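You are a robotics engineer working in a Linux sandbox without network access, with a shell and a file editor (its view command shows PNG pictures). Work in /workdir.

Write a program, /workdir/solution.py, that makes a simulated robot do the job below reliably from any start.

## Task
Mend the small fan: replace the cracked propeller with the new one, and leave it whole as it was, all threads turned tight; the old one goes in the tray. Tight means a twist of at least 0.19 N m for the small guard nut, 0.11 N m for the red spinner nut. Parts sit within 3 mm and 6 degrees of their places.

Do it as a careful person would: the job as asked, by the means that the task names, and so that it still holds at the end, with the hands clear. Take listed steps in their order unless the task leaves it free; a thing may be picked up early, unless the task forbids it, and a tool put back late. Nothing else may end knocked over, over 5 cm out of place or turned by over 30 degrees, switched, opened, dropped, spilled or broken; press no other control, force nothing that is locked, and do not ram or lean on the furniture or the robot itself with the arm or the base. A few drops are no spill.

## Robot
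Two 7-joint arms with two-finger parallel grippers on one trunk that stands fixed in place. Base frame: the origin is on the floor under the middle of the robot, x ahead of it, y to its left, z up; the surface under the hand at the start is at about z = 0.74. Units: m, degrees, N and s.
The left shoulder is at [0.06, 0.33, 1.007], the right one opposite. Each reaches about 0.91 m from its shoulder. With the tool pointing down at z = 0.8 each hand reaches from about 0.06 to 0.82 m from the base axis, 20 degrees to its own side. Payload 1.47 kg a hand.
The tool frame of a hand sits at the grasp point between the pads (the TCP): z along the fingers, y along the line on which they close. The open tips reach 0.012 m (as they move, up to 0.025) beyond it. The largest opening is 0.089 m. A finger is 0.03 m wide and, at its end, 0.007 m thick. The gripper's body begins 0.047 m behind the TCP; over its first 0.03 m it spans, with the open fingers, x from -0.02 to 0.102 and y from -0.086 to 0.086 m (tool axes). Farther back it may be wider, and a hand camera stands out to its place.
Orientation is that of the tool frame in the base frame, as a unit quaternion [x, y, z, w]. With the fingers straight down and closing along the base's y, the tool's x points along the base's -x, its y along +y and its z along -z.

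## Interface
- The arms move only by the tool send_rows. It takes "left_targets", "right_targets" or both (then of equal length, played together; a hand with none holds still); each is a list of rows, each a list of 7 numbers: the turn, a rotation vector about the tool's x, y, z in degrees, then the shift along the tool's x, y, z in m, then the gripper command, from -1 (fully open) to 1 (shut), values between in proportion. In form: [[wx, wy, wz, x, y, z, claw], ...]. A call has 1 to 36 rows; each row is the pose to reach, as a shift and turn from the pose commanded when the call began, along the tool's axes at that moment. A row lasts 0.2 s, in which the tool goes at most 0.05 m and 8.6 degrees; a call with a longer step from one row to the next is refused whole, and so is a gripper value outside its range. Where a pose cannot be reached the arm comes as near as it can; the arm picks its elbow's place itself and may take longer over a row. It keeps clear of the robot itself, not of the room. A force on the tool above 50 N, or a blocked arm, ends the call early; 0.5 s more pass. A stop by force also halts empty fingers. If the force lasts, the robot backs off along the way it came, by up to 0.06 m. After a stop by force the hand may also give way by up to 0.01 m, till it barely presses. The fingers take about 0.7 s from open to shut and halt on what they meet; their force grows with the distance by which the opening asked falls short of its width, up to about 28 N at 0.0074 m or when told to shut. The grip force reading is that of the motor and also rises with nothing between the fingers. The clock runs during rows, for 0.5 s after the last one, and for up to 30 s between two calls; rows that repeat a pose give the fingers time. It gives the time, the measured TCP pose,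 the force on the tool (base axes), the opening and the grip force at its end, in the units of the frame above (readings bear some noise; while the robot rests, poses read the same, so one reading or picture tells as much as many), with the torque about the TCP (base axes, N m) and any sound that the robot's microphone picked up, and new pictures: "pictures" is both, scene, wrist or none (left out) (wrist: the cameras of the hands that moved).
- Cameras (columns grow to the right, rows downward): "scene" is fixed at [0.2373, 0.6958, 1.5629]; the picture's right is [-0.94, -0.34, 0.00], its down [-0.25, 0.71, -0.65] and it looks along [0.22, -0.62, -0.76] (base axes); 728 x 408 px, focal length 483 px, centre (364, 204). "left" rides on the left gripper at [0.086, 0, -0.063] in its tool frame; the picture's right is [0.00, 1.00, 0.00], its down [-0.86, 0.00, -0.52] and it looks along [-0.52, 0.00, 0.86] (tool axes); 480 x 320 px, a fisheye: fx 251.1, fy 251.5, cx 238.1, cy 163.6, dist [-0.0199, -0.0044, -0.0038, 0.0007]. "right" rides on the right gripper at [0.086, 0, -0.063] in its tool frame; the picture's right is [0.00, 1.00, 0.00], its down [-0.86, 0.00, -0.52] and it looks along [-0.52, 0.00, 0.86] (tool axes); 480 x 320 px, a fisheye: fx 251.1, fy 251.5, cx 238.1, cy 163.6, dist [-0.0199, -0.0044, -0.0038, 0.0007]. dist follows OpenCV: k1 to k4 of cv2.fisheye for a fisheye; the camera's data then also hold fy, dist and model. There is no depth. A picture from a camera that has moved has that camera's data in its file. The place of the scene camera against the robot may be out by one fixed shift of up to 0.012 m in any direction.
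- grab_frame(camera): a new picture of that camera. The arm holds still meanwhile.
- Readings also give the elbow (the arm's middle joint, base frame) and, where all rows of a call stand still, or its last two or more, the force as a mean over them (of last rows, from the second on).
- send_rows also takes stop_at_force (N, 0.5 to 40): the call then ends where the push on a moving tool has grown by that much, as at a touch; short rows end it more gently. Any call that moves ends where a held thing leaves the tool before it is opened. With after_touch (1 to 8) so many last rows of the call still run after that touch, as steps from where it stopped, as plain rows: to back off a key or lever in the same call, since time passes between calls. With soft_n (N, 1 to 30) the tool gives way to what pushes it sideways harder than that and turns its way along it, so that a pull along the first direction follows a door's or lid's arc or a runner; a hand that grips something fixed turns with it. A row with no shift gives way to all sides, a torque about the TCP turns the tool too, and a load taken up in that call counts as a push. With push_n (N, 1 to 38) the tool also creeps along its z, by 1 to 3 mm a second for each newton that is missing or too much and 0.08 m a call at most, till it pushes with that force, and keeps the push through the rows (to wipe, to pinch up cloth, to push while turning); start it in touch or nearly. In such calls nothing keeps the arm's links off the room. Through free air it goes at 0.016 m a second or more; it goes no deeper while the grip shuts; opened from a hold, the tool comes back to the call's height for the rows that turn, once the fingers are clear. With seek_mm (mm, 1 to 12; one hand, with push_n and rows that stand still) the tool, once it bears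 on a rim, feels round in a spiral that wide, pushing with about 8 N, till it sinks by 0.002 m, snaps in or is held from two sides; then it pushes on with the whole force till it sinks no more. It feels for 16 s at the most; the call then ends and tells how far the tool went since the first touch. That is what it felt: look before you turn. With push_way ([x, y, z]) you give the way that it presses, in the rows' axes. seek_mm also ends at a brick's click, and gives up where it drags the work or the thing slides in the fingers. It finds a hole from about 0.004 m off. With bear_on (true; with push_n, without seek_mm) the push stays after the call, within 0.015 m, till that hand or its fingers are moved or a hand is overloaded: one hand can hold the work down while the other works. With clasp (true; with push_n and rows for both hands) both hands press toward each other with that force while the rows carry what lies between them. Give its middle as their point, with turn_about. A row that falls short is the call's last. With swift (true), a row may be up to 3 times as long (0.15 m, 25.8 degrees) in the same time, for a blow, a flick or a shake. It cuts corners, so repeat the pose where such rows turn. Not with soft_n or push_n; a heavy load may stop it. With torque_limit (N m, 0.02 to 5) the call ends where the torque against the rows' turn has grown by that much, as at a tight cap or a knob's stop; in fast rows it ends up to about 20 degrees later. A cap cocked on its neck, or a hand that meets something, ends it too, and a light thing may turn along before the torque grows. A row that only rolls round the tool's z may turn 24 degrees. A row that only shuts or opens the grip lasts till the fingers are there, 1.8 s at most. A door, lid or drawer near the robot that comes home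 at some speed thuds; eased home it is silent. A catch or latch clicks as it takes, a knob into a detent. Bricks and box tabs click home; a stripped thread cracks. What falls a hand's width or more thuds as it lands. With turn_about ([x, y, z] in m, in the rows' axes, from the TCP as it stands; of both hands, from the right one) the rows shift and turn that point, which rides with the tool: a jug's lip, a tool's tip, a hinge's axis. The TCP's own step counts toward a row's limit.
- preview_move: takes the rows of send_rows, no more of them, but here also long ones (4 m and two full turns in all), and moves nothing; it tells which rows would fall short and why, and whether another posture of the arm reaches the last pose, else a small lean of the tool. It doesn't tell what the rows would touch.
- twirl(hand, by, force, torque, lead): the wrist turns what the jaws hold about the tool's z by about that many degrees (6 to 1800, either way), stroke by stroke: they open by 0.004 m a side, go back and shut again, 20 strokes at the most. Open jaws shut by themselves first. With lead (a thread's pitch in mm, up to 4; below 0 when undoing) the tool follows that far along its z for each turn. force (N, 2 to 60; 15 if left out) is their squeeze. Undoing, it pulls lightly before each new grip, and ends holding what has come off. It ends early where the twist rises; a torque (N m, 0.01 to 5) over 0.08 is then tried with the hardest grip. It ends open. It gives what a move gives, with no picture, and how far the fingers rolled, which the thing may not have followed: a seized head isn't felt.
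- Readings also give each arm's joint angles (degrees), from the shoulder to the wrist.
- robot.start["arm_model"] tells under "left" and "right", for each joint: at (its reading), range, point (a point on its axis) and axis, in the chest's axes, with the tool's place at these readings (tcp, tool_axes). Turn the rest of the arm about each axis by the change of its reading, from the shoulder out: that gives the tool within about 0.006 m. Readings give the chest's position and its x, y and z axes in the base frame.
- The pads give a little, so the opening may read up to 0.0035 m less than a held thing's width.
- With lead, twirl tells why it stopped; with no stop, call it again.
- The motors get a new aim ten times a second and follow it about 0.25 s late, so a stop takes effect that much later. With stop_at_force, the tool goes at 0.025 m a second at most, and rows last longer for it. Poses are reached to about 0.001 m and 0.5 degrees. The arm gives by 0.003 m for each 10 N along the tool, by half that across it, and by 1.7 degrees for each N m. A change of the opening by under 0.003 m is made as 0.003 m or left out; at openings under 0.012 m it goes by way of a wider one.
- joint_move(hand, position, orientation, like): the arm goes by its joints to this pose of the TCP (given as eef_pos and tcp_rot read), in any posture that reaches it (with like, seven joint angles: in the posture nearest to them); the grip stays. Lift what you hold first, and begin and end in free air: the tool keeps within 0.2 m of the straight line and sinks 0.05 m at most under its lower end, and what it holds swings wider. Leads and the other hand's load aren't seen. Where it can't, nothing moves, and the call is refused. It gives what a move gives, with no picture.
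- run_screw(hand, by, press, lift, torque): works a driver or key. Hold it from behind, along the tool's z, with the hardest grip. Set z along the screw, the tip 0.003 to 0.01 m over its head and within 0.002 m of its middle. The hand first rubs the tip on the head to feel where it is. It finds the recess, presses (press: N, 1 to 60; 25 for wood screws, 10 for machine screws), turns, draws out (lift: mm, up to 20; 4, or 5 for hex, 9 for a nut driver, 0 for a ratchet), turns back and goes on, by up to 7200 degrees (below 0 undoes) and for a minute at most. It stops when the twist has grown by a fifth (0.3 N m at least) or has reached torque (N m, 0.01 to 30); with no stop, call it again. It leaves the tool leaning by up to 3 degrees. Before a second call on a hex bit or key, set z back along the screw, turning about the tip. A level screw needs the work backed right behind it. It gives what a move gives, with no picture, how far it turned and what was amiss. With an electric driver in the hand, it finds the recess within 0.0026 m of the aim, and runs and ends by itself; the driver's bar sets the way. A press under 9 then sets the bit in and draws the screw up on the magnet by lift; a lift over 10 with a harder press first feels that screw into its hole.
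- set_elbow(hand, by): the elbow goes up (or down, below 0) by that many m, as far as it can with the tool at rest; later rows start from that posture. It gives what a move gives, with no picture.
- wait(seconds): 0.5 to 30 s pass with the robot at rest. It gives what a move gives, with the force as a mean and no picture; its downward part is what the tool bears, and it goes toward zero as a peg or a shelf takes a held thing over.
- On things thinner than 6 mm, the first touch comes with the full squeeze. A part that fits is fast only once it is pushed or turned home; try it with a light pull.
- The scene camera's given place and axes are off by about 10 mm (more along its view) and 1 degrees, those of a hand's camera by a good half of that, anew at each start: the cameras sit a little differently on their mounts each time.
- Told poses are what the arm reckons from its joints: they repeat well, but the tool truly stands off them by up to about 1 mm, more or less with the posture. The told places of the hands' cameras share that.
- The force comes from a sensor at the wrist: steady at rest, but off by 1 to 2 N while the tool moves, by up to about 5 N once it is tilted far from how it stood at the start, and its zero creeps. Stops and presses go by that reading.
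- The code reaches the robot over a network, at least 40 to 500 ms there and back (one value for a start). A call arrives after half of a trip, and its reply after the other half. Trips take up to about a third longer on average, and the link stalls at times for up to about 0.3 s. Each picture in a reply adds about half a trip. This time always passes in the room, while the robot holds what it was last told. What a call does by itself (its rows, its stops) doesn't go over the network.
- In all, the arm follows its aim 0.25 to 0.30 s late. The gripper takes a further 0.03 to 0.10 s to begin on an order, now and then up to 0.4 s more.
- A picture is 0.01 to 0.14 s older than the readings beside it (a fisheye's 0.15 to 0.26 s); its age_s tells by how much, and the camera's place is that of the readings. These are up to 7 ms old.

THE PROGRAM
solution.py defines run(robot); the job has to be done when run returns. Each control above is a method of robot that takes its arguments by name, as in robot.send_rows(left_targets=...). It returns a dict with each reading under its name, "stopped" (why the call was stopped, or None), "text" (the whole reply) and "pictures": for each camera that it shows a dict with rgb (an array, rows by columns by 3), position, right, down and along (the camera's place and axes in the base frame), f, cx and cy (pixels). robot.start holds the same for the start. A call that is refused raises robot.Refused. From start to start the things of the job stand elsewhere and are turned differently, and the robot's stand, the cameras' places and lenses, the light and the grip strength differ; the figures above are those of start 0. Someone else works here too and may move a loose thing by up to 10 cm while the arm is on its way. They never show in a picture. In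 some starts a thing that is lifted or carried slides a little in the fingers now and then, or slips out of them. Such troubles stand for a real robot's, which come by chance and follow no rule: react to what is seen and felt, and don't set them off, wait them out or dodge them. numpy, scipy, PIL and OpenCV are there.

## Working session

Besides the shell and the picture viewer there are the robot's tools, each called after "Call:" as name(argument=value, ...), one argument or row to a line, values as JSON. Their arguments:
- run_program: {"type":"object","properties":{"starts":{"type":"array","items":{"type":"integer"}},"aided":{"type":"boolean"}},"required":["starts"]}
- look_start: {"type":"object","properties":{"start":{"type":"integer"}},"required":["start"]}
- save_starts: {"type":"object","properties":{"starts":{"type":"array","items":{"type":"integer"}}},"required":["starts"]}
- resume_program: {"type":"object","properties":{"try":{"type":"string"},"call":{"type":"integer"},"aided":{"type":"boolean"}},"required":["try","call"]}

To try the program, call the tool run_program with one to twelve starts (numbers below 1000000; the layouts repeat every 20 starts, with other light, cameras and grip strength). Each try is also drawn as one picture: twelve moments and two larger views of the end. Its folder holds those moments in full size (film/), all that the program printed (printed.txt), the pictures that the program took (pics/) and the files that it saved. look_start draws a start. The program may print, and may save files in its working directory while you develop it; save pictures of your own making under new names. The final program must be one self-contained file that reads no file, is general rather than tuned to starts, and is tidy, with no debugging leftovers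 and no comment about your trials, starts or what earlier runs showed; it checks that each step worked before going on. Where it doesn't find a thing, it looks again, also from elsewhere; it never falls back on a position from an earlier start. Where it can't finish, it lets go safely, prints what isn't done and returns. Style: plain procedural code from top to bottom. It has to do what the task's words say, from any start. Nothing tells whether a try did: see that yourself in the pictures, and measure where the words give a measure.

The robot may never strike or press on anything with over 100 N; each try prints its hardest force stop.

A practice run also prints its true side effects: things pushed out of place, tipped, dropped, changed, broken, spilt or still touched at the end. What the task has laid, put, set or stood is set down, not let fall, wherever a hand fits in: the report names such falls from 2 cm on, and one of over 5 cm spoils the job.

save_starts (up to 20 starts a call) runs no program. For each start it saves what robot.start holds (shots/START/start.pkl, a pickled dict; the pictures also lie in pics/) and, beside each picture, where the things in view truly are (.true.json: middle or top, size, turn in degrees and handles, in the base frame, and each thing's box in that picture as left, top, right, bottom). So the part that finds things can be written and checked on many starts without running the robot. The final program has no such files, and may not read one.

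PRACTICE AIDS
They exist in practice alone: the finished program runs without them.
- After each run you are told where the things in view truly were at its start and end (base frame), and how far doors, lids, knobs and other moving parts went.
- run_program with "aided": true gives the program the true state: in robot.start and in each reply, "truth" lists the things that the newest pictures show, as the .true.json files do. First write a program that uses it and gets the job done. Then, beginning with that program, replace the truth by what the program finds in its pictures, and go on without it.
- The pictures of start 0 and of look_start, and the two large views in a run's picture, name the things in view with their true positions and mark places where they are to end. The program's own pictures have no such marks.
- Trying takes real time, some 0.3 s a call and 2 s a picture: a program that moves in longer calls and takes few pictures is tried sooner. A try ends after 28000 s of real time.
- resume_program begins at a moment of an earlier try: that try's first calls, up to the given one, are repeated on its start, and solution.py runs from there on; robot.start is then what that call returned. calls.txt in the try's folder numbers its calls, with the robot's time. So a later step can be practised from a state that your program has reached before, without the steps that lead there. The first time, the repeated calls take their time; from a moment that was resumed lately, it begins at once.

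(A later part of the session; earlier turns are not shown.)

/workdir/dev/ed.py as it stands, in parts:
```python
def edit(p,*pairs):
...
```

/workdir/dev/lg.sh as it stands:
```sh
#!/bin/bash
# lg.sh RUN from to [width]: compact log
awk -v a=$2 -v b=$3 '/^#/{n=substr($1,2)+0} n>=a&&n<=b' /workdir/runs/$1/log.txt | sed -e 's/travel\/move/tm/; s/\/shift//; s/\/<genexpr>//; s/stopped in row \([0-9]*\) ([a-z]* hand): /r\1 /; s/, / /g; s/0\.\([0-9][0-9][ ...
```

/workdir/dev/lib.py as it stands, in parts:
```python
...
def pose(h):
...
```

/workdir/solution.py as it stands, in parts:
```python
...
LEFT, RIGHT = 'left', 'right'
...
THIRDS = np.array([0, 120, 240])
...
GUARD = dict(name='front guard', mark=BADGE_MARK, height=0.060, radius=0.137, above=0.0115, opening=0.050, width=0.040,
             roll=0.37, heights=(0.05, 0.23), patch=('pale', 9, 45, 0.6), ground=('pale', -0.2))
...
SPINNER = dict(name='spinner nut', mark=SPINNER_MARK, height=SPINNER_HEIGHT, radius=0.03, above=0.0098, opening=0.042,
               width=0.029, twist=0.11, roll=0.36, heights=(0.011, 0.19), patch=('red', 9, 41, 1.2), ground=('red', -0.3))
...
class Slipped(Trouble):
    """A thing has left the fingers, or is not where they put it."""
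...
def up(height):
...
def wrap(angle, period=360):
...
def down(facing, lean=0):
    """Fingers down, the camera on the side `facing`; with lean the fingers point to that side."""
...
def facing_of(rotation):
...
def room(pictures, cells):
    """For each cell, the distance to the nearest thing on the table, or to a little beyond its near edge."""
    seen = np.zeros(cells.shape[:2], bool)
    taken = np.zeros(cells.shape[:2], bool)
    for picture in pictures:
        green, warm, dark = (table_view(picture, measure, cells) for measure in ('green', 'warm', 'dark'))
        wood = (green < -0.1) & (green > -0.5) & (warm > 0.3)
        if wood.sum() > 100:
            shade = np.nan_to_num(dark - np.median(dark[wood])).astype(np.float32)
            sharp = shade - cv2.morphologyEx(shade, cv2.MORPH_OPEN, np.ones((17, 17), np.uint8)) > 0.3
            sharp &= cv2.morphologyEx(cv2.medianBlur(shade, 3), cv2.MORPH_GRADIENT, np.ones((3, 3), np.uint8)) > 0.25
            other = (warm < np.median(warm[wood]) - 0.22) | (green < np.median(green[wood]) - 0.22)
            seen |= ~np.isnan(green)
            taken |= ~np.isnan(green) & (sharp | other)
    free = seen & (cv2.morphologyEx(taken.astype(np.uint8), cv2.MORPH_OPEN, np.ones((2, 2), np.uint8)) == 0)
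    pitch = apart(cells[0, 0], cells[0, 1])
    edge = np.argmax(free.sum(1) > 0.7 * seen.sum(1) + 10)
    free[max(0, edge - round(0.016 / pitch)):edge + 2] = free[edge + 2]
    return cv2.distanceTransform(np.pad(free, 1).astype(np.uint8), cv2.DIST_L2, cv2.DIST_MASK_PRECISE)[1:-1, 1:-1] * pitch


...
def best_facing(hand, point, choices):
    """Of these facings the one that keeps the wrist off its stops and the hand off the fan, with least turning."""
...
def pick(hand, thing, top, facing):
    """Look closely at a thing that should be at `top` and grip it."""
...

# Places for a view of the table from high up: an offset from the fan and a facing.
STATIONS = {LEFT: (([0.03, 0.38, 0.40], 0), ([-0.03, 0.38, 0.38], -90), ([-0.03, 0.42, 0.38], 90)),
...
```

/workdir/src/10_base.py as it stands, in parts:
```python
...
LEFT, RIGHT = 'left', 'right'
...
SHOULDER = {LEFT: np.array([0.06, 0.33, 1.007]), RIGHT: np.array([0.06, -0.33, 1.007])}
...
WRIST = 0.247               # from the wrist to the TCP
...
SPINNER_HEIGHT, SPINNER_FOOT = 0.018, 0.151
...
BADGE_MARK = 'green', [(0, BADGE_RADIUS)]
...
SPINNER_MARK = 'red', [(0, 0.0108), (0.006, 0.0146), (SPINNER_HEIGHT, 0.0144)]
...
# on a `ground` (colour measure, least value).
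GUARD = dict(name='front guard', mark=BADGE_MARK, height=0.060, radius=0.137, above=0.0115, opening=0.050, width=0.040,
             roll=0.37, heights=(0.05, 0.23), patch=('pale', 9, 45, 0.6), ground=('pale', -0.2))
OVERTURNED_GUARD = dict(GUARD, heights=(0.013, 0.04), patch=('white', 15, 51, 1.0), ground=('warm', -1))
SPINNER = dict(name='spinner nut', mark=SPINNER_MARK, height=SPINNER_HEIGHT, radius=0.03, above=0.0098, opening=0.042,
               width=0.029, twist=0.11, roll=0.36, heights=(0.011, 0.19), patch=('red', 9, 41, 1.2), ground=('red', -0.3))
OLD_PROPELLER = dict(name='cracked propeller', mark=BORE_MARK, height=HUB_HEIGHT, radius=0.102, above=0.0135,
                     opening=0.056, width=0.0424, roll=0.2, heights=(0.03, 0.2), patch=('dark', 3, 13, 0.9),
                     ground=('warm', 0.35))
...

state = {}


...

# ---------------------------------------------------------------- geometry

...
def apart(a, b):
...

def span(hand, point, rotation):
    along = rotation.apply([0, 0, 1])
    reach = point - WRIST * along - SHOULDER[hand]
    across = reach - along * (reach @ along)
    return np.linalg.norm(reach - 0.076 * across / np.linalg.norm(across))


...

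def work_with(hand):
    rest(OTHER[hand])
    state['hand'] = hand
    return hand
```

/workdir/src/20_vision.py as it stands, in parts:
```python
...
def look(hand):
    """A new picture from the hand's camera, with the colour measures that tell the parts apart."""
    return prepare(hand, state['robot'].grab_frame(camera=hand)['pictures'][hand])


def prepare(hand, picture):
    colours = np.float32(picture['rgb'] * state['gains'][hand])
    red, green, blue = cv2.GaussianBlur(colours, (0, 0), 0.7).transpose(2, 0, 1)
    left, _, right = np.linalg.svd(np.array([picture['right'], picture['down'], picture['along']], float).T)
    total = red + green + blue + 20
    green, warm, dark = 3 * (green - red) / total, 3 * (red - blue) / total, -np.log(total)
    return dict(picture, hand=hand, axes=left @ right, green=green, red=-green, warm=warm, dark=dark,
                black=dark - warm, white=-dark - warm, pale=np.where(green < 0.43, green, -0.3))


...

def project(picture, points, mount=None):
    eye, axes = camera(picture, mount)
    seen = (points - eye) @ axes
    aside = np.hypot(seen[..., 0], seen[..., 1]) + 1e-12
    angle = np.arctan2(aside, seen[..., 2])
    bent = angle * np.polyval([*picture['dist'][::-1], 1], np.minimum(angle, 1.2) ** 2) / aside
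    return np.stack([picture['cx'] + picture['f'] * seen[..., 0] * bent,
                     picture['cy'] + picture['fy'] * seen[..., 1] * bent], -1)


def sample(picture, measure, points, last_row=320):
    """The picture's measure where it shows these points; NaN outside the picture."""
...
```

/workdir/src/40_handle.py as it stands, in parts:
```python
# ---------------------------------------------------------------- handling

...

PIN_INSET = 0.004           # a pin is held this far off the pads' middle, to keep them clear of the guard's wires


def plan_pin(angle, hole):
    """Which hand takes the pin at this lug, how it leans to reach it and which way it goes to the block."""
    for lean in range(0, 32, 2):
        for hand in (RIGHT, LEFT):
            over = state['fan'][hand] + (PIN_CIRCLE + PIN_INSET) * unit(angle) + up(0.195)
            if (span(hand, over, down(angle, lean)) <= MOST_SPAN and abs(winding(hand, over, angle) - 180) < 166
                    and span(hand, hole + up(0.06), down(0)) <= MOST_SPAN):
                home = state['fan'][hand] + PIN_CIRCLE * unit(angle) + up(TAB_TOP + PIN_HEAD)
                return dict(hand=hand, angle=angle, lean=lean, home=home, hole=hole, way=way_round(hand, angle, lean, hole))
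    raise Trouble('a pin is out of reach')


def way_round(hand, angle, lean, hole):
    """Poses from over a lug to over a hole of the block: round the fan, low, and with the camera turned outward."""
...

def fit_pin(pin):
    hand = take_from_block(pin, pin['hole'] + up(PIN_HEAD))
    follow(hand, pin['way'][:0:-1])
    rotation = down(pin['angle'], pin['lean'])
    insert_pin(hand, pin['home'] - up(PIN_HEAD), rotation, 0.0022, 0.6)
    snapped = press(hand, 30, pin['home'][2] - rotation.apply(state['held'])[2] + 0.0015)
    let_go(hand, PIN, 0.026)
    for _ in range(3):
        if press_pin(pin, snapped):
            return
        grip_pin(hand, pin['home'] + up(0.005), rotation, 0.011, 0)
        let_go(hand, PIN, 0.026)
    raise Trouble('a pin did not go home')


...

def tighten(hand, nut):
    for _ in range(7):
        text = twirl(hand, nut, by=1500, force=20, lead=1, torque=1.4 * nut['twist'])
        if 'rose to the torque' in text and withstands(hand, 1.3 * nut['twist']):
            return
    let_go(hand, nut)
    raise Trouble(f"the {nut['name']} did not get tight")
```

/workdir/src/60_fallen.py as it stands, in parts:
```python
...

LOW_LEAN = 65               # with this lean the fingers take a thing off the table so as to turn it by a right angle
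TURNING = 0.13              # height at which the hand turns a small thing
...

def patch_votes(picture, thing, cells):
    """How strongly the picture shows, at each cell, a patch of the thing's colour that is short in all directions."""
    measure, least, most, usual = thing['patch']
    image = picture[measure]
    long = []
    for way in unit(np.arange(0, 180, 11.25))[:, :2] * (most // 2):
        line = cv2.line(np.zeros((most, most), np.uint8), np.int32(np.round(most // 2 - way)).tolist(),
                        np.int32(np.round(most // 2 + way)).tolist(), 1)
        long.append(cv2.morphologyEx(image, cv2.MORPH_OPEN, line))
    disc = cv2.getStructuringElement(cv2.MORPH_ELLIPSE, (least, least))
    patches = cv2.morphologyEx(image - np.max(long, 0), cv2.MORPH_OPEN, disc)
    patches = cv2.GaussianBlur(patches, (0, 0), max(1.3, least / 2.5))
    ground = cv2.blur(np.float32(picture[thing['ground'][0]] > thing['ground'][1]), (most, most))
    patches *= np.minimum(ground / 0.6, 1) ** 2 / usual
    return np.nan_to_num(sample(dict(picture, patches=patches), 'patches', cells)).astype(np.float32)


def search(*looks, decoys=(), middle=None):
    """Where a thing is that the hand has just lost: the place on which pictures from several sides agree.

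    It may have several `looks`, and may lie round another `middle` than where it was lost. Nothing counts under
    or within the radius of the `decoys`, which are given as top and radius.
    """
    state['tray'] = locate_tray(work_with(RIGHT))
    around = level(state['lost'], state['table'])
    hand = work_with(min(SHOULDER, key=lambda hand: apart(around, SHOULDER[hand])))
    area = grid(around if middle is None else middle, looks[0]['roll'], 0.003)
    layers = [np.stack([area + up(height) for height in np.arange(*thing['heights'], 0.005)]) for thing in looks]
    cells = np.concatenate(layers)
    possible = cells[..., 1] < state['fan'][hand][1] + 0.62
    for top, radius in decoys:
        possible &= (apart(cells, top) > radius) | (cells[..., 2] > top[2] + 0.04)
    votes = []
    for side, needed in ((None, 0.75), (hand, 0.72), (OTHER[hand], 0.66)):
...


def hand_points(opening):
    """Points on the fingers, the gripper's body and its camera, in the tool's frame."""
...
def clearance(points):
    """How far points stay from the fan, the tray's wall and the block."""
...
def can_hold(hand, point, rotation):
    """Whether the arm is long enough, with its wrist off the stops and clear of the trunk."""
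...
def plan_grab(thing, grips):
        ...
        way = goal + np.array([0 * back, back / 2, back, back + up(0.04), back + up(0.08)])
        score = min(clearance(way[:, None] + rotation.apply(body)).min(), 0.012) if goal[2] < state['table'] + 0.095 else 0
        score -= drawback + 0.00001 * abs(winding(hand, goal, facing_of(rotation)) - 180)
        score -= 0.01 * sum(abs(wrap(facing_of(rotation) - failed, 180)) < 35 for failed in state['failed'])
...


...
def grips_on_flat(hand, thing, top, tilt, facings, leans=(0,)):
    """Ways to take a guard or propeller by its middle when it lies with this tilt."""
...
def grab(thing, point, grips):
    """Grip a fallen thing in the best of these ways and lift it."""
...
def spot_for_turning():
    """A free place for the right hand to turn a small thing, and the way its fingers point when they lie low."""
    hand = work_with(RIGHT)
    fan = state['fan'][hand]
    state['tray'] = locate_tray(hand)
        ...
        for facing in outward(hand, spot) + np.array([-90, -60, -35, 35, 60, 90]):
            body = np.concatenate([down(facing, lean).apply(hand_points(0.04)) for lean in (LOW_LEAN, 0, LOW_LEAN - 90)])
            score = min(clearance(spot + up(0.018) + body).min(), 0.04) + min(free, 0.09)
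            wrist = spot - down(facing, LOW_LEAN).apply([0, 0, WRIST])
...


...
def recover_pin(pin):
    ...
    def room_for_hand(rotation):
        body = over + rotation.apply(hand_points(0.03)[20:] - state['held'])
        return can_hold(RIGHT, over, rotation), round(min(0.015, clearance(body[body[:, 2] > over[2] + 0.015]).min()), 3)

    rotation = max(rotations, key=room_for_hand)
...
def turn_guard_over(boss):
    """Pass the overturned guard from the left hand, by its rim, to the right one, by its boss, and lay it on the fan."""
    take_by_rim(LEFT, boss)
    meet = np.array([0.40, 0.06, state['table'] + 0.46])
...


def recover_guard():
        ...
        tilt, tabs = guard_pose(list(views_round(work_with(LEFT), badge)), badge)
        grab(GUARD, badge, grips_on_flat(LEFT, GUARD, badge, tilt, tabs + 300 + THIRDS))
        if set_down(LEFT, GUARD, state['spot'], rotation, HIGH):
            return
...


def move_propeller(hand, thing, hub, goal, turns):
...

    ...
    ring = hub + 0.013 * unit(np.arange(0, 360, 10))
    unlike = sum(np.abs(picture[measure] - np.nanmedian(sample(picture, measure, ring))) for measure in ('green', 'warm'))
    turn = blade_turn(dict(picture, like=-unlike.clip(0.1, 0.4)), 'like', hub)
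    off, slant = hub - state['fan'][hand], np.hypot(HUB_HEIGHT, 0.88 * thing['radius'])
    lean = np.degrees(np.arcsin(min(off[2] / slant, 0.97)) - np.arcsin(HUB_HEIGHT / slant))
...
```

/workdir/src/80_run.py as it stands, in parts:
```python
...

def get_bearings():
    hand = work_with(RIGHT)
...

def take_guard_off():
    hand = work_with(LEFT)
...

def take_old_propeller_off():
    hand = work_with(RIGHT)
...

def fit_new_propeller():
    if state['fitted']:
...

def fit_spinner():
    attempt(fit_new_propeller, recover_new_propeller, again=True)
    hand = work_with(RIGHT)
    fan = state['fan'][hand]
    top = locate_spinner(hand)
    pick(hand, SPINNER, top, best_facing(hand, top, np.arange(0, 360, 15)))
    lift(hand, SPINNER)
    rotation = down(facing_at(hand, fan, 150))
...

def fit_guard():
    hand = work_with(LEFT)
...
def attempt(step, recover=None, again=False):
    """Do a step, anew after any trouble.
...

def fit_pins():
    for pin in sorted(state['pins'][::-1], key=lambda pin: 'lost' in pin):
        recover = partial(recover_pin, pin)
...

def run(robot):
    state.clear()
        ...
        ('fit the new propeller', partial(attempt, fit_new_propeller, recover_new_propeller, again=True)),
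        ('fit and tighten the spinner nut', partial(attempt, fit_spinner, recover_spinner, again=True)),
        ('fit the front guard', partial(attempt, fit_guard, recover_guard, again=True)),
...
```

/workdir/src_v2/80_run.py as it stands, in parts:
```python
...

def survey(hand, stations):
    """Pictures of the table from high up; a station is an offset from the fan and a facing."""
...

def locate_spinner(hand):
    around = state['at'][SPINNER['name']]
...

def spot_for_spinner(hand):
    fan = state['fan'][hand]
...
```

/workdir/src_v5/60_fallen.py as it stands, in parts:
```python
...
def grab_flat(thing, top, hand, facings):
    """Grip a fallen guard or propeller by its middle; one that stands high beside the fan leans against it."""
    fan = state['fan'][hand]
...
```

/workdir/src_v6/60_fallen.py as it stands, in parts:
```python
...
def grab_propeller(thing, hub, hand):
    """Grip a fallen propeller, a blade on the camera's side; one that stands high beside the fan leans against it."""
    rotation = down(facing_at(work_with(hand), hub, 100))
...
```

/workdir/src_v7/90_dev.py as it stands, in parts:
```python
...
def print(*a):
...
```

```bash
cd /workdir; for r in 214 225 228 229 232 233 234; do echo == $r; grep -E "PRINT" runs/042_start$r/log.txt | grep -v "pin stands\|pin pressed\|proud\|mended" | cut -c1-130; done; n=$(grep "passed its limit" runs/042_start228/log.txt | head -1 | sed 's/^#\([0-9]*\).*/\1/'); dev/lg.sh 042_start228 $((n-22)) $((n+22)) 190
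```

```text
== 214
PRINT t=233.2 the held thing slipped out; trying again
PRINT t=266.4 done: search front guard 1.0255000591278076 [0.4544, -0.1178, 0.9336]
PRINT t=303.6 done: grab -0.0001 left -61.0083 [0.0, -0.0262, -0.9997]
== 225
PRINT t=700.9 the spinner nut is not where it was seen; trying again
PRINT t=710.0 the spinner nut lies too near the fan; trying again
PRINT t=740.0 done: search spinner nut 1.253000020980835 [0.466, -0.09, 0.7502]
PRINT t=757.7 done: turning spot 0.124 [-0.154, -0.488, 0.008] 14.3706
PRINT t=757.7 done: grab 0.0076 right -15.0 [0.8754, -0.2346, -0.4226]
PRINT t=810.7 done: lie 2572 0.9346 [0.0065, 0.0082] [0.4287, -0.4542, 0.7468]
PRINT t=852.0 done: lie 1901 1.0931 [0.0054, 0.0084] [0.4032, -0.4579, 0.7468]
PRINT t=891.9 done: lie 2711 1.0966 [0.0072, 0.0075] [0.4088, -0.4582, 0.7468]
== 228
PRINT t=685.3 the fingers did not close on the spinner nut; trying again
PRINT t=710.1 stopped in row 8 (right hand): the force on the tool passed its limit at 50 N (the readings are from after the stop)
PRINT t=734.8 the fingers came down on the spinner nut; trying again
PRINT t=771.7 done: search spinner nut 1.1675000190734863 [0.3505, -0.1476, 0.7501]
PRINT t=795.4 done: turning spot 0.13 [-0.138, -0.472, 0.008] 42.766
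PRINT t=795.4 done: grab 0.0115 right -15.0 [0.0, 0.0, -1.0]
PRINT t=845.5 done: lie 2693 1.0519 [0.0073, 0.0074] [0.4185, -0.4398, 0.7472]
== 229
PRINT t=1000.8 the held thing slipped out; trying again
PRINT t=1035.4 done: turning spot 0.13 [-0.138, -0.472, 0.008] -4.4987
PRINT t=1085.7 done: search pin 1.0162999629974365 [0.3179, 0.037, 0.7574]
PRINT t=1085.7 done: grab 0.0091 right 180.0 [0.4695, -0.0, -0.8829]
PRINT t=1143.1 done: lie 1086 1.4 [0.0037, 0.0063] [0.3113, -0.5492, 0.7471]
== 232
PRINT t=237.7 the held thing slipped out; trying again
PRINT t=277.1 done: search front guard 0.9776999950408936 [0.5573, -0.0237, 0.9338]
PRINT t=313.1 done: grab -0.0003 left -61.9919 [-0.0262, 0.0, -0.9997]
PRINT t=334.7 the held thing slipped out; trying again
PRINT t=366.6 done: search front guard 1.0307999849319458 [0.5543, -0.0207, 0.9288]
PRINT t=407.6 done: grab -0.0002 left -60.034 [0.0, -0.0523, -0.9986]
== 233
PRINT t=164.1 the held thing slipped out; trying again
PRINT t=230.3 done: turning spot 0.13 [-0.138, -0.472, 0.008] -117.7448
PRINT t=265.8 done: search pin 1.2834999561309814 [0.4478, -0.1862, 0.7472]
PRINT t=265.8 done: grab 0.0095 right -60.0 [-0.2347, 0.4066, -0.8829]
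PRINT t=318.1 done: lie 984 1.584 [0.0036, 0.0063] [0.3684, -0.4976, 0.747]
== 234
PRINT t=897.0 the held thing slipped out; trying again
PRINT t=933.9 done: search front guard 1.1344000101089478 [0.3688, 0.3873, 0.8038]
PRINT t=957.2 done: grab 0.0115 left 58.9555 [0.0523, 0.0262, -0.9983]
#258 R fit_spinner/pick/sf p [.4077 -.0519 1.049] fac 38.8 tilt 0.2 F [-0.3 0.2 0.5] Tz 0.0 w .042 
#259 R fit_spinner/pick/reach joint_move p [.3676 -.0821 1.0488] fac 179.9 tilt 0.3 F [-0.1 0.3 0.3] Tz 0.0 w .042 
#260 R fit_spinner/pick/sight/view_from/tm p [.3876 -.0833 .9897] fac 179.9 tilt 0.3 F [-0.4 0.1 0.6] Tz -0.01 w .042 
#261 R fit_spinner/pick/sight/view_from/tm p [.3875 -.0828 .8169] fac -179.5 tilt 0.4 F [-0.4 0.2 0.3] Tz 0.01 w .042 
#262 pic p044 right fit_spinner/pick/sight/view_from/look
#263 R fit_spinner/pick/move p [.3688 -.0828 .7972] fac 179.8 tilt 0.4 F [-0.3 0.4 0.4] Tz 0.0 w .042 
#264 R fit_spinner/pick/grip/lower p [.3694 -.0823 .7719] fac 179.8 tilt 0.4 F [-0.3 0.2 0.4] Tz 0.0 w .042 
#265 R fit_spinner/pick/grip/lower p [.3686 -.0836 .767] fac 179.8 tilt 0.4 F [-0.2 0.2 0.7] Tz 0.0 w .042 
#266 R fit_spinner/pick/grip/sf p [.3687 -.0835 .767] fac 179.8 tilt 0.4 F [-0.3 0.4 0.7] Tz 0.0 w 0.0 
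#267 R fit_spinner/pick/grip/let_go/sf p [.3687 -.0835 .767] fac 179.8 tilt 0.4 F [-0.3 0.3 0.6] Tz 0.0 w .042 
#268 R fit_spinner/pick/grip/let_go p [.3689 -.0832 .8019] fac 179.8 tilt 0.4 F [-0.4 0.0 0.3] Tz -0.01 w .042 
PRINT t=685.3 the fingers did not close on the spinner nut; trying again
#269 R put_back p [.3689 -.0834 .8524] fac 179.8 tilt 0.4 F [-0.4 0.4 0.4] Tz 0.0 w .042 
#270 R fit_spinner/locate_spinner/views_round/sf p [.3689 -.0834 .8523] fac 179.8 tilt 0.4 F [-0.4 0.2 0.3] Tz -0.01 w .0888 
#271 R fit_spinner/locate_spinner/views_round/reach/move p [.3686 -.0835 1.0484] fac 179.8 tilt 0.4 F [-0.2 0.1 0.2] Tz 0.0 w .0888 
#272 R fit_spinner/locate_spinner/views_round/reach joint_move p [.4082 -.0516 1.049] fac 38.8 tilt 0.1 F [-0.4 0.5 0.3] Tz 0.0 w .0888 
#273 pic p045 right fit_spinner/locate_spinner/views_round/look
#274 R fit_spinner/pick/sf p [.4081 -.0517 1.049] fac 38.8 tilt 0.1 F [-0.4 0.3 0.3] Tz 0.0 w .0425 
#275 R fit_spinner/pick/reach joint_move p [.3512 -.1484 1.0493] fac 60.1 tilt 0.1 F [-0.3 0.5 0.5] Tz 0.0 w .0425 
#276 R fit_spinner/pick/sight/view_from/tm p [.3419 -.1651 .9895] fac 60.1 tilt 0.1 F [-0.2 0.2 0.6] Tz 0.0 w .0425 
#277 R fit_spinner/pick/sight/view_from/tm p [.3412 -.1657 .8168] fac 59.6 tilt 0.1 F [-0.2 0.1 0.7] Tz 0.0 w .0425 
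#278 pic p046 right fit_spinner/pick/sight/view_from/look
#279 R fit_spinner/pick/move p [.3519 -.1479 .7968] fac 60.0 tilt 0.1 F [-0.2 0.2 0.5] Tz 0.0 w .0425 
#280 R fit_spinner/pick/grip/lower p [.3533 -.1479 .7798] fac 60.0 tilt 0.1 F [-1.3 -0.1 3.4] Tz -0.01 w .0425 ['r8 the force on the tool passed its limit at 50 N (the readings are from afte
PRINT t=710.1 r8 the force on the tool passed its limit at 50 N (the readings are from after the stop); the commanded pose is now the measured one; trying again
#281 R put_back p [.3535 -.1478 .8302] fac 60.0 tilt 0.1 F [-0.2 0.4 0.4] Tz 0.0 w .0425 
#282 R fit_spinner/locate_spinner/views_round/sf p [.3535 -.1478 0.83] fac 60.0 tilt 0.1 F [-0.3 0.0 0.6] Tz -0.01 w .0888 
#283 R fit_spinner/locate_spinner/views_round/reach/move p [.3533 -.1477 1.049] fac 60.1 tilt 0.1 F [-0.1 0.7 0.7] Tz 0.0 w .0888 
#284 R fit_spinner/locate_spinner/views_round/reach joint_move p [.4083 -.0513 1.0492] fac 38.5 tilt 0.1 F [-0.5 0.1 0.2] Tz 0.0 w .0888 
#285 pic p047 right fit_spinner/locate_spinner/views_round/look
#286 R fit_spinner/pick/sf p [.4082 -.0515 1.0492] fac 38.5 tilt 0.1 F [-0.4 0.1 0.4] Tz 0.0 w .0415 
#287 R fit_spinner/pick/reach joint_move p [.3528 -.1476 1.0489] fac 60.1 tilt 0.0 F [-0.5 0.4 0.2] Tz 0.0 w .0415 
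#288 R fit_spinner/pick/sight/view_from/tm p [.3418 -.165 .9895] fac 60.1 tilt 0.0 F [-0.2 0.2 0.6] Tz 0.0 w .0415 
#289 R fit_spinner/pick/sight/view_from/tm p [.3414 -.166 .817] fac 60.1 tilt 0.1 F [-0.5 0.4 0.5] Tz 0.0 w .0415 
#290 pic p048 right fit_spinner/pick/sight/view_from/look
#291 R fit_spinner/pick/move p [.3524 -.1479 .797] fac 59.5 tilt 0.1 F [-0.6 -0.1 0.4] Tz 0.0 w .0415 
#292 R fit_spinner/pick/grip/lower p [.3533 -.1473 .7799] fac 59.5 tilt 0.1 F [-0.7 0.4 0.3] Tz -0.01 w .0415 ['r8 TOUCH']
#293 R fit_spinner/pick/grip p [.3535 -.1476 .7998] fac 59.5 tilt 0.1 F [-0.5 0.1 0.4] Tz -0.01 w .0415 
PRINT t=734.8 the fingers came down on the spinner nut; trying again
#294 R put_back p [.3528 -.1479 .8494] fac 59.5 tilt 0.1 F [-0.4 0.3 0.4] Tz -0.01 w .0415 
#295 R recover_spinner/search/locate_tray/survey/sf p [.3531 -.1479 .8495] fac 59.5 tilt 0.1 F [-0.5 0.3 0.4] Tz 0.0 w .0888 
#296 R recover_spinner/search/locate_tray/survey/reach/move p [.3534 -.1483 1.0492] fac 59.5 tilt 0.1 F [-0.5 0.0 0.0] Tz -0.01 w .0888 
#297 R recover_spinner/search/locate_tray/survey/reach joint_move p [.6064 -.2694 1.0994] fac 0.0 tilt 0.2 F [-0.9 0.4 0.2] Tz 0.0 w .0888 
#298 pic p049 right recover_spinner/search/locate_tray/survey/look
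#299 R recover_spinner/search/locate_tray/survey/reach joint_move p [.4559 -.2685 1.0794] fac 169.9 tilt 0.0 F [-0.7 -0.1 0.8] Tz 0.0 w .0888 
#300 pic p050 right recover_spinner/search/locate_tray/survey/look
#301 R recover_spinner/search/views_round/sf p [.4562 -.2685 1.0795] fac 169.8 tilt 0.0 F [-0.3 0.1 0.3] Tz 0.0 w .0888 
#302 R recover_spinner/search/views_round/reach joint_move p [.3959 -.1212 1.0494] fac 31.9 tilt 0.0 F [0.1 0.0 0.7] Tz -0.01 w .0888 
```

```bash
cd /workdir && cat > /tmp/e5.py <<'EOF'
import sys; sys.path.insert(0,'dev')
from ed import *
edit('src/80_run.py',
("""    pick(hand, SPINNER, top, best_facing(hand, top, np.arange(0, 360, 15)))
""","""    facings = [facing for facing in range(0, 360, 15)
               if clearance(top + up(SPINNER['above']) + down(facing).apply(hand_points(SPINNER['opening']))).min() > 0]
    if not facings:
        raise Slipped('the spinner nut lies in a tight place')
    pick(hand, SPINNER, top, best_facing(hand, top, facings))
"""))
edit('src/60_fallen.py',
("""        grab(GUARD, badge, grips_on_flat(LEFT, GUARD, badge, tilt, tabs + 300 + THIRDS))
""","""        grips = grips_on_flat(LEFT, GUARD, badge, tilt, tabs + 300 + THIRDS)
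        grab(GUARD, badge, [(hand, goal, turned, 0.00004 * abs(wrap(facing_of(turned) - facing_of(rotation))))
                            for hand, goal, turned, _ in grips])
"""))
EOF
python /tmp/e5.py
cat > dev/build.sh <<'EOF'
#!/bin/bash
# build.sh final | dev [experiment]
cd /workdir
if [ "$1" = final ]; then cat src/[1-8]*.py | grep -v "print('done:" > solution.py
else cat src/[1-8]*.py ${2:+dev/$2.py} src/90_dev.py > solution.py; fi
python -m py_compile solution.py && wc -l solution.py
EOF
cat > dev/lint.py <<'EOF'
import ast, builtins, re, collections
src=open('/workdir/solution.py').read(); t=ast.parse(src)
top={}
for n in t.body:
    if isinstance(n,(ast.FunctionDef,ast.ClassDef)): top[n.name]=n.lineno
    elif isinstance(n,ast.Assign):
        for x in n.targets:
            for y in ast.walk(x):
                if isinstance(y,ast.Name): top[y.id]=n.lineno
    elif isinstance(n,(ast.Import,ast.ImportFrom)):
        for a in n.names: top[a.asname or a.name]=n.lineno
uses=collections.defaultdict(list)
for n in ast.walk(t):
    if isinstance(n,ast.Name) and isinstance(n.ctx,ast.Load): uses[n.id].append(n.lineno)
print('unused', [k for k in top if k not in uses])
for f in t.body:
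    if isinstance(f,ast.FunctionDef):
        st={n.id for n in ast.walk(f) if isinstance(n,ast.Name) and isinstance(n.ctx,ast.Store)}|{a.arg for n in ast.walk(f) if isinstance(n,ast.arguments) for a in n.args+[x for x in (n.vararg,n.kwarg) if x]+n.kwonlyargs}|{n.name for n in ast.walk(f) if isinstance(n,(ast.FunctionDef,ast.ExceptHandler)) and n is not f and n.name}
        ld={n.id for n in ast.walk(f) if isinstance(n,ast.Name) and isinstance(n.ctx,ast.Load)}
        if st-ld-{'_'}: print(f.name,'unused locals',st-ld-{'_'})
        if ld-st-set(top)-set(dir(builtins)): print(f.name,'UNDEFINED',ld-st-set(top)-set(dir(builtins)))
        if st&set(top): print(f.name,'shadows',st&set(top))
        fw=[k for k in ld-st if top.get(k,0)>f.lineno]
        if fw: print(f.name,'forward',fw)
print('long',[(i+1,len(l)) for i,l in enumerate(src.split('\n')) if len(l)>120])
print('no doc',[f.name for f in t.body if isinstance(f,ast.FunctionDef) and not ast.get_docstring(f) and f.end_lineno-f.lineno>5])
EOF
dev/build.sh final && python dev/lint.py
```

```text
1806 solution.py
unused ['run']
span shadows {'reach'}
look forward ['prepare']
view_from forward ['hand_gap']
grip forward ['let_go', 'note_held']
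plan_pin forward ['way_round']
fit_pin forward ['press_pin']
uncover_spinner forward ['attempt', 'lay_new_propeller_back', 'recover_new_propeller', 'discard_old_propeller']
recover_spinner forward ['take_spinner_off']
recover_old_propeller forward ['take_old_propeller_off']
discard_old_propeller forward ['attempt']
fit_spinner forward ['attempt']
long [(60, 122), (581, 122), (831, 124), (1187, 123), (1262, 121), (1434, 121), (1481, 121), (1537, 122)]
no doc ['prepare', 'project', 'fit_pin', 'tighten', 'locate_spinner', 'get_bearings', 'take_guard_off', 'take_old_propeller_off', 'fit_new_propeller', 'fit_spinner', 'fit_guard', 'fit_pins', 'run']
```

```bash
cd /workdir && cp -r src src_v8 && cat > /tmp/reorder.py <<'EOF'
import ast, glob, os, re
src=''.join(open(p).read() for p in sorted(glob.glob('src/[1-8]*.py')))
L=src.split('\n'); t=ast.parse(src)
F={n.name:'\n'.join(L[n.lineno-1:n.end_lineno]) for n in t.body if isinstance(n,ast.FunctionDef)}
head=src[:src.index('# ---------------------------------------------------------------- geometry')]
def sec(title): return '# ' + '-'*64 + ' ' + title + '\n\n'
used=set()
def fs(names):
    out=[]
    for n in names.split(): assert n not in used, n; used.add(n); out.append(F[n]+'\n\n\n')
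    return ''.join(out)
def const(a,b): i=src.index(a); return src[i:src.index(b,i)]
files={
'10_base.py': head+sec('geometry')+fs('unit up level apart bearing wrap spin down facing_of outward winding facing_at span within_reach can_hold')
  +sec('room for the hand')+fs('gap_to_fan hand_gap beside_fan within_tray hand_points clearance')
  +sec('motion')+fs('reading place attitude take_reply send follow wound_now best_facing move reach travel shift touch lower press set_fingers rest work_with'),
'20_vision.py': sec('pictures')+fs('prepare look camera project sample table_view grid best_cell largest_patch outline contrast fit_round find_round view_from sight views_round'),
'30_find.py': sec('the fan and the cameras')+fs('badge_scores find_fan balance_colours calibrate pin_bearings')
  +sec('things in a picture')+fs('room find_tray find_block blade_turn find_propeller tab_turn')
  +sec('things and free places on the table')+const('# Places for a view','def survey')
  +fs('survey locate_block locate_tray locate_new_propeller locate_guard locate_spinner spot_for_guard spot_for_spinner spot_in_tray'),
'40_handle.py': sec('handling')+fs('note_held held_top check_held let_go put_back attempt grip take pick lift carry set_down feel_into feel_height')
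  +sec('pins')+const('PIN_INSET =','def plan_pin')+fs('way_round plan_pin grip_pin insert_pin stand_pin park_pin take_from_block press_pin fit_pin')
  +sec('threads')+fs('twirl unscrew withstands tighten'),
'50_steps.py': sec('guard, nuts and propellers')+fs('seat_guard take_guard_off take_spinner_off take_old_propeller_off check_tray tighten_guard_nut hub_seated fit_new_propeller fit_spinner fit_guard'),
'60_fallen.py': sec('fetching what has fallen')+const('LOW_LEAN =','def patch_votes')+fs('patch_votes search plan_grab grips_on_small grips_on_flat grab lay')
  +sec('a fallen guard')+fs('guard_pose take_by_rim turn_guard_over recover_guard')
  +sec('a fallen propeller')+fs('move_propeller back_on_shaft recover_old_propeller discard_old_propeller lay_new_propeller_back recover_new_propeller')
  +sec('a fallen spinner nut or pin')+fs('spot_for_turning lie_of grip_small turn_small uncover_spinner recover_spinner upright_pin take_off_lug recover_pin'),
'80_run.py': sec('the job')+fs('get_bearings park_pins fit_pins run').rstrip('\n')+'\n'}
assert used==set(F), set(F)-used
for p in glob.glob('src/[1-8]*.py'): os.remove(p)
for k,v in files.items(): open('src/'+k,'w').write(v)
EOF
python /tmp/reorder.py && cat > /tmp/e6.py <<'EOF'
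import sys; sys.path.insert(0,'dev')
from ed import *
def doc(path, head, text):
    edit(path, (head+'\n', head+'\n    """'+text+'"""\n'))
edit('src/10_base.py',
("""    reach = point - WRIST * along - SHOULDER[hand]
    across = reach - along * (reach @ along)
    return np.linalg.norm(reach - 0.076 * across / np.linalg.norm(across))
""","""    arm = point - WRIST * along - SHOULDER[hand]
    across = arm - along * (arm @ along)
    return np.linalg.norm(arm - 0.076 * across / np.linalg.norm(across))
"""),
("""GUARD = dict(name='front guard', mark=BADGE_MARK, height=0.060, radius=0.137, above=0.0115, opening=0.050, width=0.040,
             roll=0.37,""","""GUARD = dict(name='front guard', mark=BADGE_MARK, height=0.060, radius=0.137, above=0.0115, opening=0.050,
             width=0.040, roll=0.37,"""),
("""SPINNER = dict(name='spinner nut', mark=SPINNER_MARK, height=SPINNER_HEIGHT, radius=0.03, above=0.0098, opening=0.042,
               width=0.029, twist=0.11, roll=0.36, heights=(0.011, 0.19), patch=('red', 9, 41, 1.2), ground=('red', -0.3))
""","""SPINNER = dict(name='spinner nut', mark=SPINNER_MARK, height=SPINNER_HEIGHT, radius=0.03, above=0.0098,
               opening=0.042, width=0.029, twist=0.11, roll=0.36, heights=(0.011, 0.19), patch=('red', 9, 41, 1.2),
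               ground=('red', -0.3))
"""),
("state = {}\n", "state = {}                  # the robot, its last reply and all that has been found out so far\n"))
doc('src/10_base.py','def span(hand, point, rotation):','How far the arm stretches, from shoulder to wrist, for this pose.')
doc('src/10_base.py','def work_with(hand):','Make room for this hand.')
edit('src/20_vision.py',
("""    \"\"\"A new picture from the hand's camera, with the colour measures that tell the parts apart.\"\"\"
""",""))
doc('src/20_vision.py','def prepare(hand, picture):','The picture with the colour measures that tell the parts apart.')
doc('src/20_vision.py','def project(picture, points, mount=None):','Column and row of the points in the fisheye picture.')
edit('src/30_find.py',
("""    return cv2.distanceTransform(np.pad(free, 1).astype(np.uint8), cv2.DIST_L2, cv2.DIST_MASK_PRECISE)[1:-1, 1:-1] * pitch
""","""    framed = np.pad(free, 1).astype(np.uint8)
    return cv2.distanceTransform(framed, cv2.DIST_L2, cv2.DIST_MASK_PRECISE)[1:-1, 1:-1] * pitch
"""))
doc('src/30_find.py','def locate_spinner(hand):','The top of the spinner nut, at or near the place where it was left.')
doc('src/30_find.py','def spot_for_spinner(hand):','A free place on the table, near the fan and the robot.')
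edit('src/40_handle.py',
("""                return dict(hand=hand, angle=angle, lean=lean, home=home, hole=hole, way=way_round(hand, angle, lean, hole))
""","""                way = way_round(hand, angle, lean, hole)
                return dict(hand=hand, angle=angle, lean=lean, home=home, hole=hole, way=way)
"""))
doc('src/40_handle.py','def fit_pin(pin):','Fetch a pin from the block and press it home in its lug.')
doc('src/40_handle.py','def tighten(hand, nut):','Run the nut down and make sure that it is tighter than asked.')
edit('src/50_steps.py',
("""    attempt(fit_new_propeller, recover_new_propeller, again=True)
    hand = work_with(RIGHT)
""","""    hand = work_with(RIGHT)
"""))
doc('src/50_steps.py','def take_guard_off():','Lift the front guard by its boss and lay it on a free part of the table.')
doc('src/50_steps.py','def take_old_propeller_off():','Draw the cracked propeller off the shaft and lay it in the tray.')
doc('src/50_steps.py','def fit_new_propeller():','Feel the new propeller onto the shaft, with its blades where the old ones were.')
doc('src/50_steps.py','def fit_spinner():','Feel the spinner nut onto the shaft, tighten it and check that it is down on the hub.')
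doc('src/50_steps.py','def fit_guard():','Seat the front guard with its tabs in the lugs and check its height.')
edit('src/60_fallen.py',
("""        score = min(clearance(way[:, None] + rotation.apply(body)).min(), 0.012) if goal[2] < state['table'] + 0.095 else 0
""","""        on_fan = goal[2] > state['table'] + 0.095
        score = 0 if on_fan else min(clearance(way[:, None] + rotation.apply(body)).min(), 0.012)
"""),
("""            body = np.concatenate([down(facing, lean).apply(hand_points(0.04)) for lean in (LOW_LEAN, 0, LOW_LEAN - 90)])
""","""            body = np.vstack([down(facing, lean).apply(hand_points(0.04)) for lean in (LOW_LEAN, 0, LOW_LEAN - 90)])
"""),
("""        return can_hold(RIGHT, over, rotation), round(min(0.015, clearance(body[body[:, 2] > over[2] + 0.015]).min()), 3)
""","""        gap = clearance(body[body[:, 2] > over[2] + 0.015]).min()
        return can_hold(RIGHT, over, rotation), round(min(0.015, gap), 3)
"""),
("""    \"\"\"Pass the overturned guard from the left hand, by its rim, to the right one, by its boss, and lay it on the fan.\"\"\"
""","""    \"\"\"Pass the overturned guard from the left hand, by its rim, to the right one, by its boss; lay it on the fan.\"\"\"
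"""),
("""    unlike = sum(np.abs(picture[measure] - np.nanmedian(sample(picture, measure, ring))) for measure in ('green', 'warm'))
""","""    unlike = sum(np.abs(picture[measure] - np.nanmedian(sample(picture, measure, ring)))
                 for measure in ('green', 'warm'))
"""))
edit('src/80_run.py',
("""def fit_pins():
""","""def fit_spinner_on_propeller():
    \"\"\"Fit the spinner nut, and before it the new propeller if that had to come off again.\"\"\"
    attempt(fit_new_propeller, recover_new_propeller, again=True)
    fit_spinner()


def fit_pins():
    \"\"\"Press the pins home, the one that was drawn last first.\"\"\"
"""),
("partial(attempt, fit_spinner, recover_spinner, again=True)","partial(attempt, fit_spinner_on_propeller, recover_spinner, again=True)"))
doc('src/80_run.py','def get_bearings():','Find the fan, its pins and the pin block, and set both cameras right.')
doc('src/80_run.py','def run(robot):','Do the steps in their order; if one cannot be done, let go safely and say what is left.')
EOF
python /tmp/e6.py; dev/build.sh final && python dev/lint.py; sed -n 1,85p solution.py; cat src/80_run.py
```

```text
1846 solution.py
unused ['run']
long []
no doc []
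"""Mend the small fan: swap the cracked propeller for the new one and leave it whole and tight.

Everything is located with the two wrist cameras. Heights are found and checked by touch.
Lengths are in m, angles in degrees; the heights of parts are counted from the table top.
"""
from contextlib import suppress
from functools import partial
from itertools import product

import cv2
import numpy as np
from scipy.ndimage import map_coordinates
from scipy.optimize import least_squares
from scipy.spatial.transform import Rotation

LEFT, RIGHT = 'left', 'right'
SIDE = {LEFT: 1, RIGHT: -1}
OTHER = {LEFT: RIGHT, RIGHT: LEFT}
SHOULDER = {LEFT: np.array([0.06, 0.33, 1.007]), RIGHT: np.array([0.06, -0.33, 1.007])}
FULL_OPENING = 0.089
TIP = 0.0256                # from the TCP to the tips of the nearly shut fingers
FINGER_HALF = 0.015         # half the width of a finger
WRIST = 0.247               # from the wrist to the TCP
MOST_SPAN = 0.636           # from the shoulder to the wrist, the arm nearly straight
NOMINAL_TABLE = 0.74
LOW = 0.225                 # below this height the TCP comes down slowly, ready to stop
CLEAR = 0.25                # height at which the TCP passes over the fan
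HIGH = 0.31                 # height at which the arm may change its posture
THIRDS = np.array([0, 120, 240])

# The fan's parts.
BADGE_RADIUS, BADGE_TOP = 0.014, 0.190      # green disc on the front guard's boss
GUARD_RADIUS = 0.120
PIN_CIRCLE, TAB_TOP, LUG_TOP = 0.127, 0.1345, 0.138
PIN_RADIUS, PIN_HEAD, PIN_SHANK = 0.0075, 0.014, 0.012
HOLE_RADIUS, HOLE_PITCH, BLOCK_TOP = 0.0033, 0.032, 0.016
SPINNER_HEIGHT, SPINNER_FOOT = 0.018, 0.151
HUB_HEIGHT, HUB_FOOT = 0.034, 0.117
BORE_RADIUS, SHAFT_TOP = 0.0036, 0.1635
GUARD_NUT_TOP = 0.109
TRAY_FLOOR, TRAY_RIM = 0.004, 0.030

WHITE = np.array([1.09, 1.02, 0.89])        # red, green and blue of a white part in usual indoor light

# How round things look: the colour measure in which they stand out, and rings of depth and radius.
BADGE_MARK = 'green', [(0, BADGE_RADIUS)]
BORE_MARK = 'dark', [(0, BORE_RADIUS)]
HOLE_MARK = 'dark', [(0, HOLE_RADIUS)]
PIN_MARK = 'black', [(0, PIN_RADIUS), (PIN_HEAD, PIN_RADIUS)]
SPINNER_MARK = 'red', [(0, 0.0108), (0.006, 0.0146), (SPINNER_HEIGHT, 0.0144)]

# How the fingers take them: the TCP's height `above` the top, the `opening` before and the `width` in the grip.
# `twist` is the least that counts as tight, in N m. A thing that has fallen is searched for as far off as it may
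# `roll`, between two `heights`, as a `patch` (colour measure, least and most width in pixels, usual strength)
# on a `ground` (colour measure, least value).
GUARD = dict(name='front guard', mark=BADGE_MARK, height=0.060, radius=0.137, above=0.0115, opening=0.050,
             width=0.040, roll=0.37, heights=(0.05, 0.23), patch=('pale', 9, 45, 0.6), ground=('pale', -0.2))
OVERTURNED_GUARD = dict(GUARD, heights=(0.013, 0.04), patch=('white', 15, 51, 1.0), ground=('warm', -1))
SPINNER = dict(name='spinner nut', mark=SPINNER_MARK, height=SPINNER_HEIGHT, radius=0.03, above=0.0098,
               opening=0.042, width=0.029, twist=0.11, roll=0.36, heights=(0.011, 0.19), patch=('red', 9, 41, 1.2),
               ground=('red', -0.3))
OLD_PROPELLER = dict(name='cracked propeller', mark=BORE_MARK, height=HUB_HEIGHT, radius=0.102, above=0.0135,
                     opening=0.056, width=0.0424, roll=0.2, heights=(0.03, 0.2), patch=('dark', 3, 13, 0.9),
                     ground=('warm', 0.35))
NEW_PROPELLER = dict(OLD_PROPELLER, name='new propeller', patch=('dark', 3, 13, 0.7), ground=('green', 0.25))
GUARD_NUT = dict(name='guard nut', above=0.012, opening=0.062, width=0.049, twist=0.19)
PIN = dict(name='pin', mark=PIN_MARK, radius=0.03, opening=0.021, width=2 * PIN_RADIUS,
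           roll=0.36, heights=(0.008, 0.026), patch=('black', 5, 21, 1.6), ground=('warm', 0.35))

state = {}                  # the robot, its last reply and all that has been found out so far


class Trouble(Exception):
    """A step did not work."""


class Slipped(Trouble):
    """A thing has left the fingers, or is not where they put it."""


class Missing(Trouble):
    """A fallen thing is nowhere to be seen."""


# ---------------------------------------------------------------- geometry
# ---------------------------------------------------------------- the job

def get_bearings():
    """Find the fan, its pins and the pin block, and set both cameras right."""
    hand = work_with(RIGHT)
    views = calibrate(hand, find_fan(hand))
    state['lugs'] = pin_bearings(views, state['fan'][hand])
    state['holes'] = locate_block(hand)
    calibrate(work_with(LEFT), state['fan'][RIGHT] + up(BADGE_TOP))
    state['pins'] = [plan_pin(angle, hole) for angle, hole in zip(state['lugs'], state['holes'])]


def park_pins():
    """Stand the pins in the block. One that gets lost may lie under the new propeller and is looked for later."""
    for pin in state['pins']:
        try:
            attempt(partial(park_pin, pin), partial(recover_pin, pin))
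        except Missing:
            if 'grip' not in pin:
                raise
            pin['lost'] = state['lost']


def fit_spinner_on_propeller():
    """Fit the spinner nut, and before it the new propeller if that had to come off again."""
    attempt(fit_new_propeller, recover_new_propeller, again=True)
    fit_spinner()


def fit_pins():
    """Press the pins home, the one that was drawn last first."""
    for pin in sorted(state['pins'][::-1], key=lambda pin: 'lost' in pin):
        recover = partial(recover_pin, pin)
        if 'lost' in pin:
            state['lost'] = pin['lost']
            attempt(recover, recover)
        attempt(partial(fit_pin, pin), recover, again=True)


def run(robot):
    """Do the steps in their order; if one cannot be done, let go safely and say what is left."""
    state.clear()
    state.update(robot=robot, now=robot.start, hand=RIGHT, table=NOMINAL_TABLE, fan={}, at={}, failed=[], fitted=False,
                 opening={LEFT: FULL_OPENING, RIGHT: FULL_OPENING}, mount={LEFT: np.zeros(6), RIGHT: np.zeros(6)},
                 gains={LEFT: np.ones(3), RIGHT: np.ones(3)})
    steps = [
        ('find the fan and the pin block', partial(attempt, get_bearings)),
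        ('draw the guard pins', park_pins),
        ('take the front guard off', partial(attempt, take_guard_off, recover_guard)),
        ('take the spinner nut off', partial(attempt, take_spinner_off, recover_spinner)),
        ('lay the cracked propeller in the tray', discard_old_propeller),
        ('tighten the guard nut', partial(attempt, tighten_guard_nut)),
        ('fit the new propeller', partial(attempt, fit_new_propeller, recover_new_propeller, again=True)),
        ('fit and tighten the spinner nut', partial(attempt, fit_spinner_on_propeller, recover_spinner, again=True)),
        ('fit the front guard', partial(attempt, fit_guard, recover_guard, again=True)),
        ('press the guard pins home', fit_pins),
    ]
    try:
        while steps:
            steps[0][1]()
            steps.pop(0)
        print('The fan is mended.')
    except (Trouble, robot.Refused) as trouble:
        print(f"Stopped: {trouble}. Not done: {'; '.join(name for name, _ in steps)}.")
    for action, hand in ((put_back, state['hand']), (rest, state['hand']), (rest, RIGHT), (rest, LEFT)):
        with suppress(Trouble, robot.Refused):
            action(hand)
```

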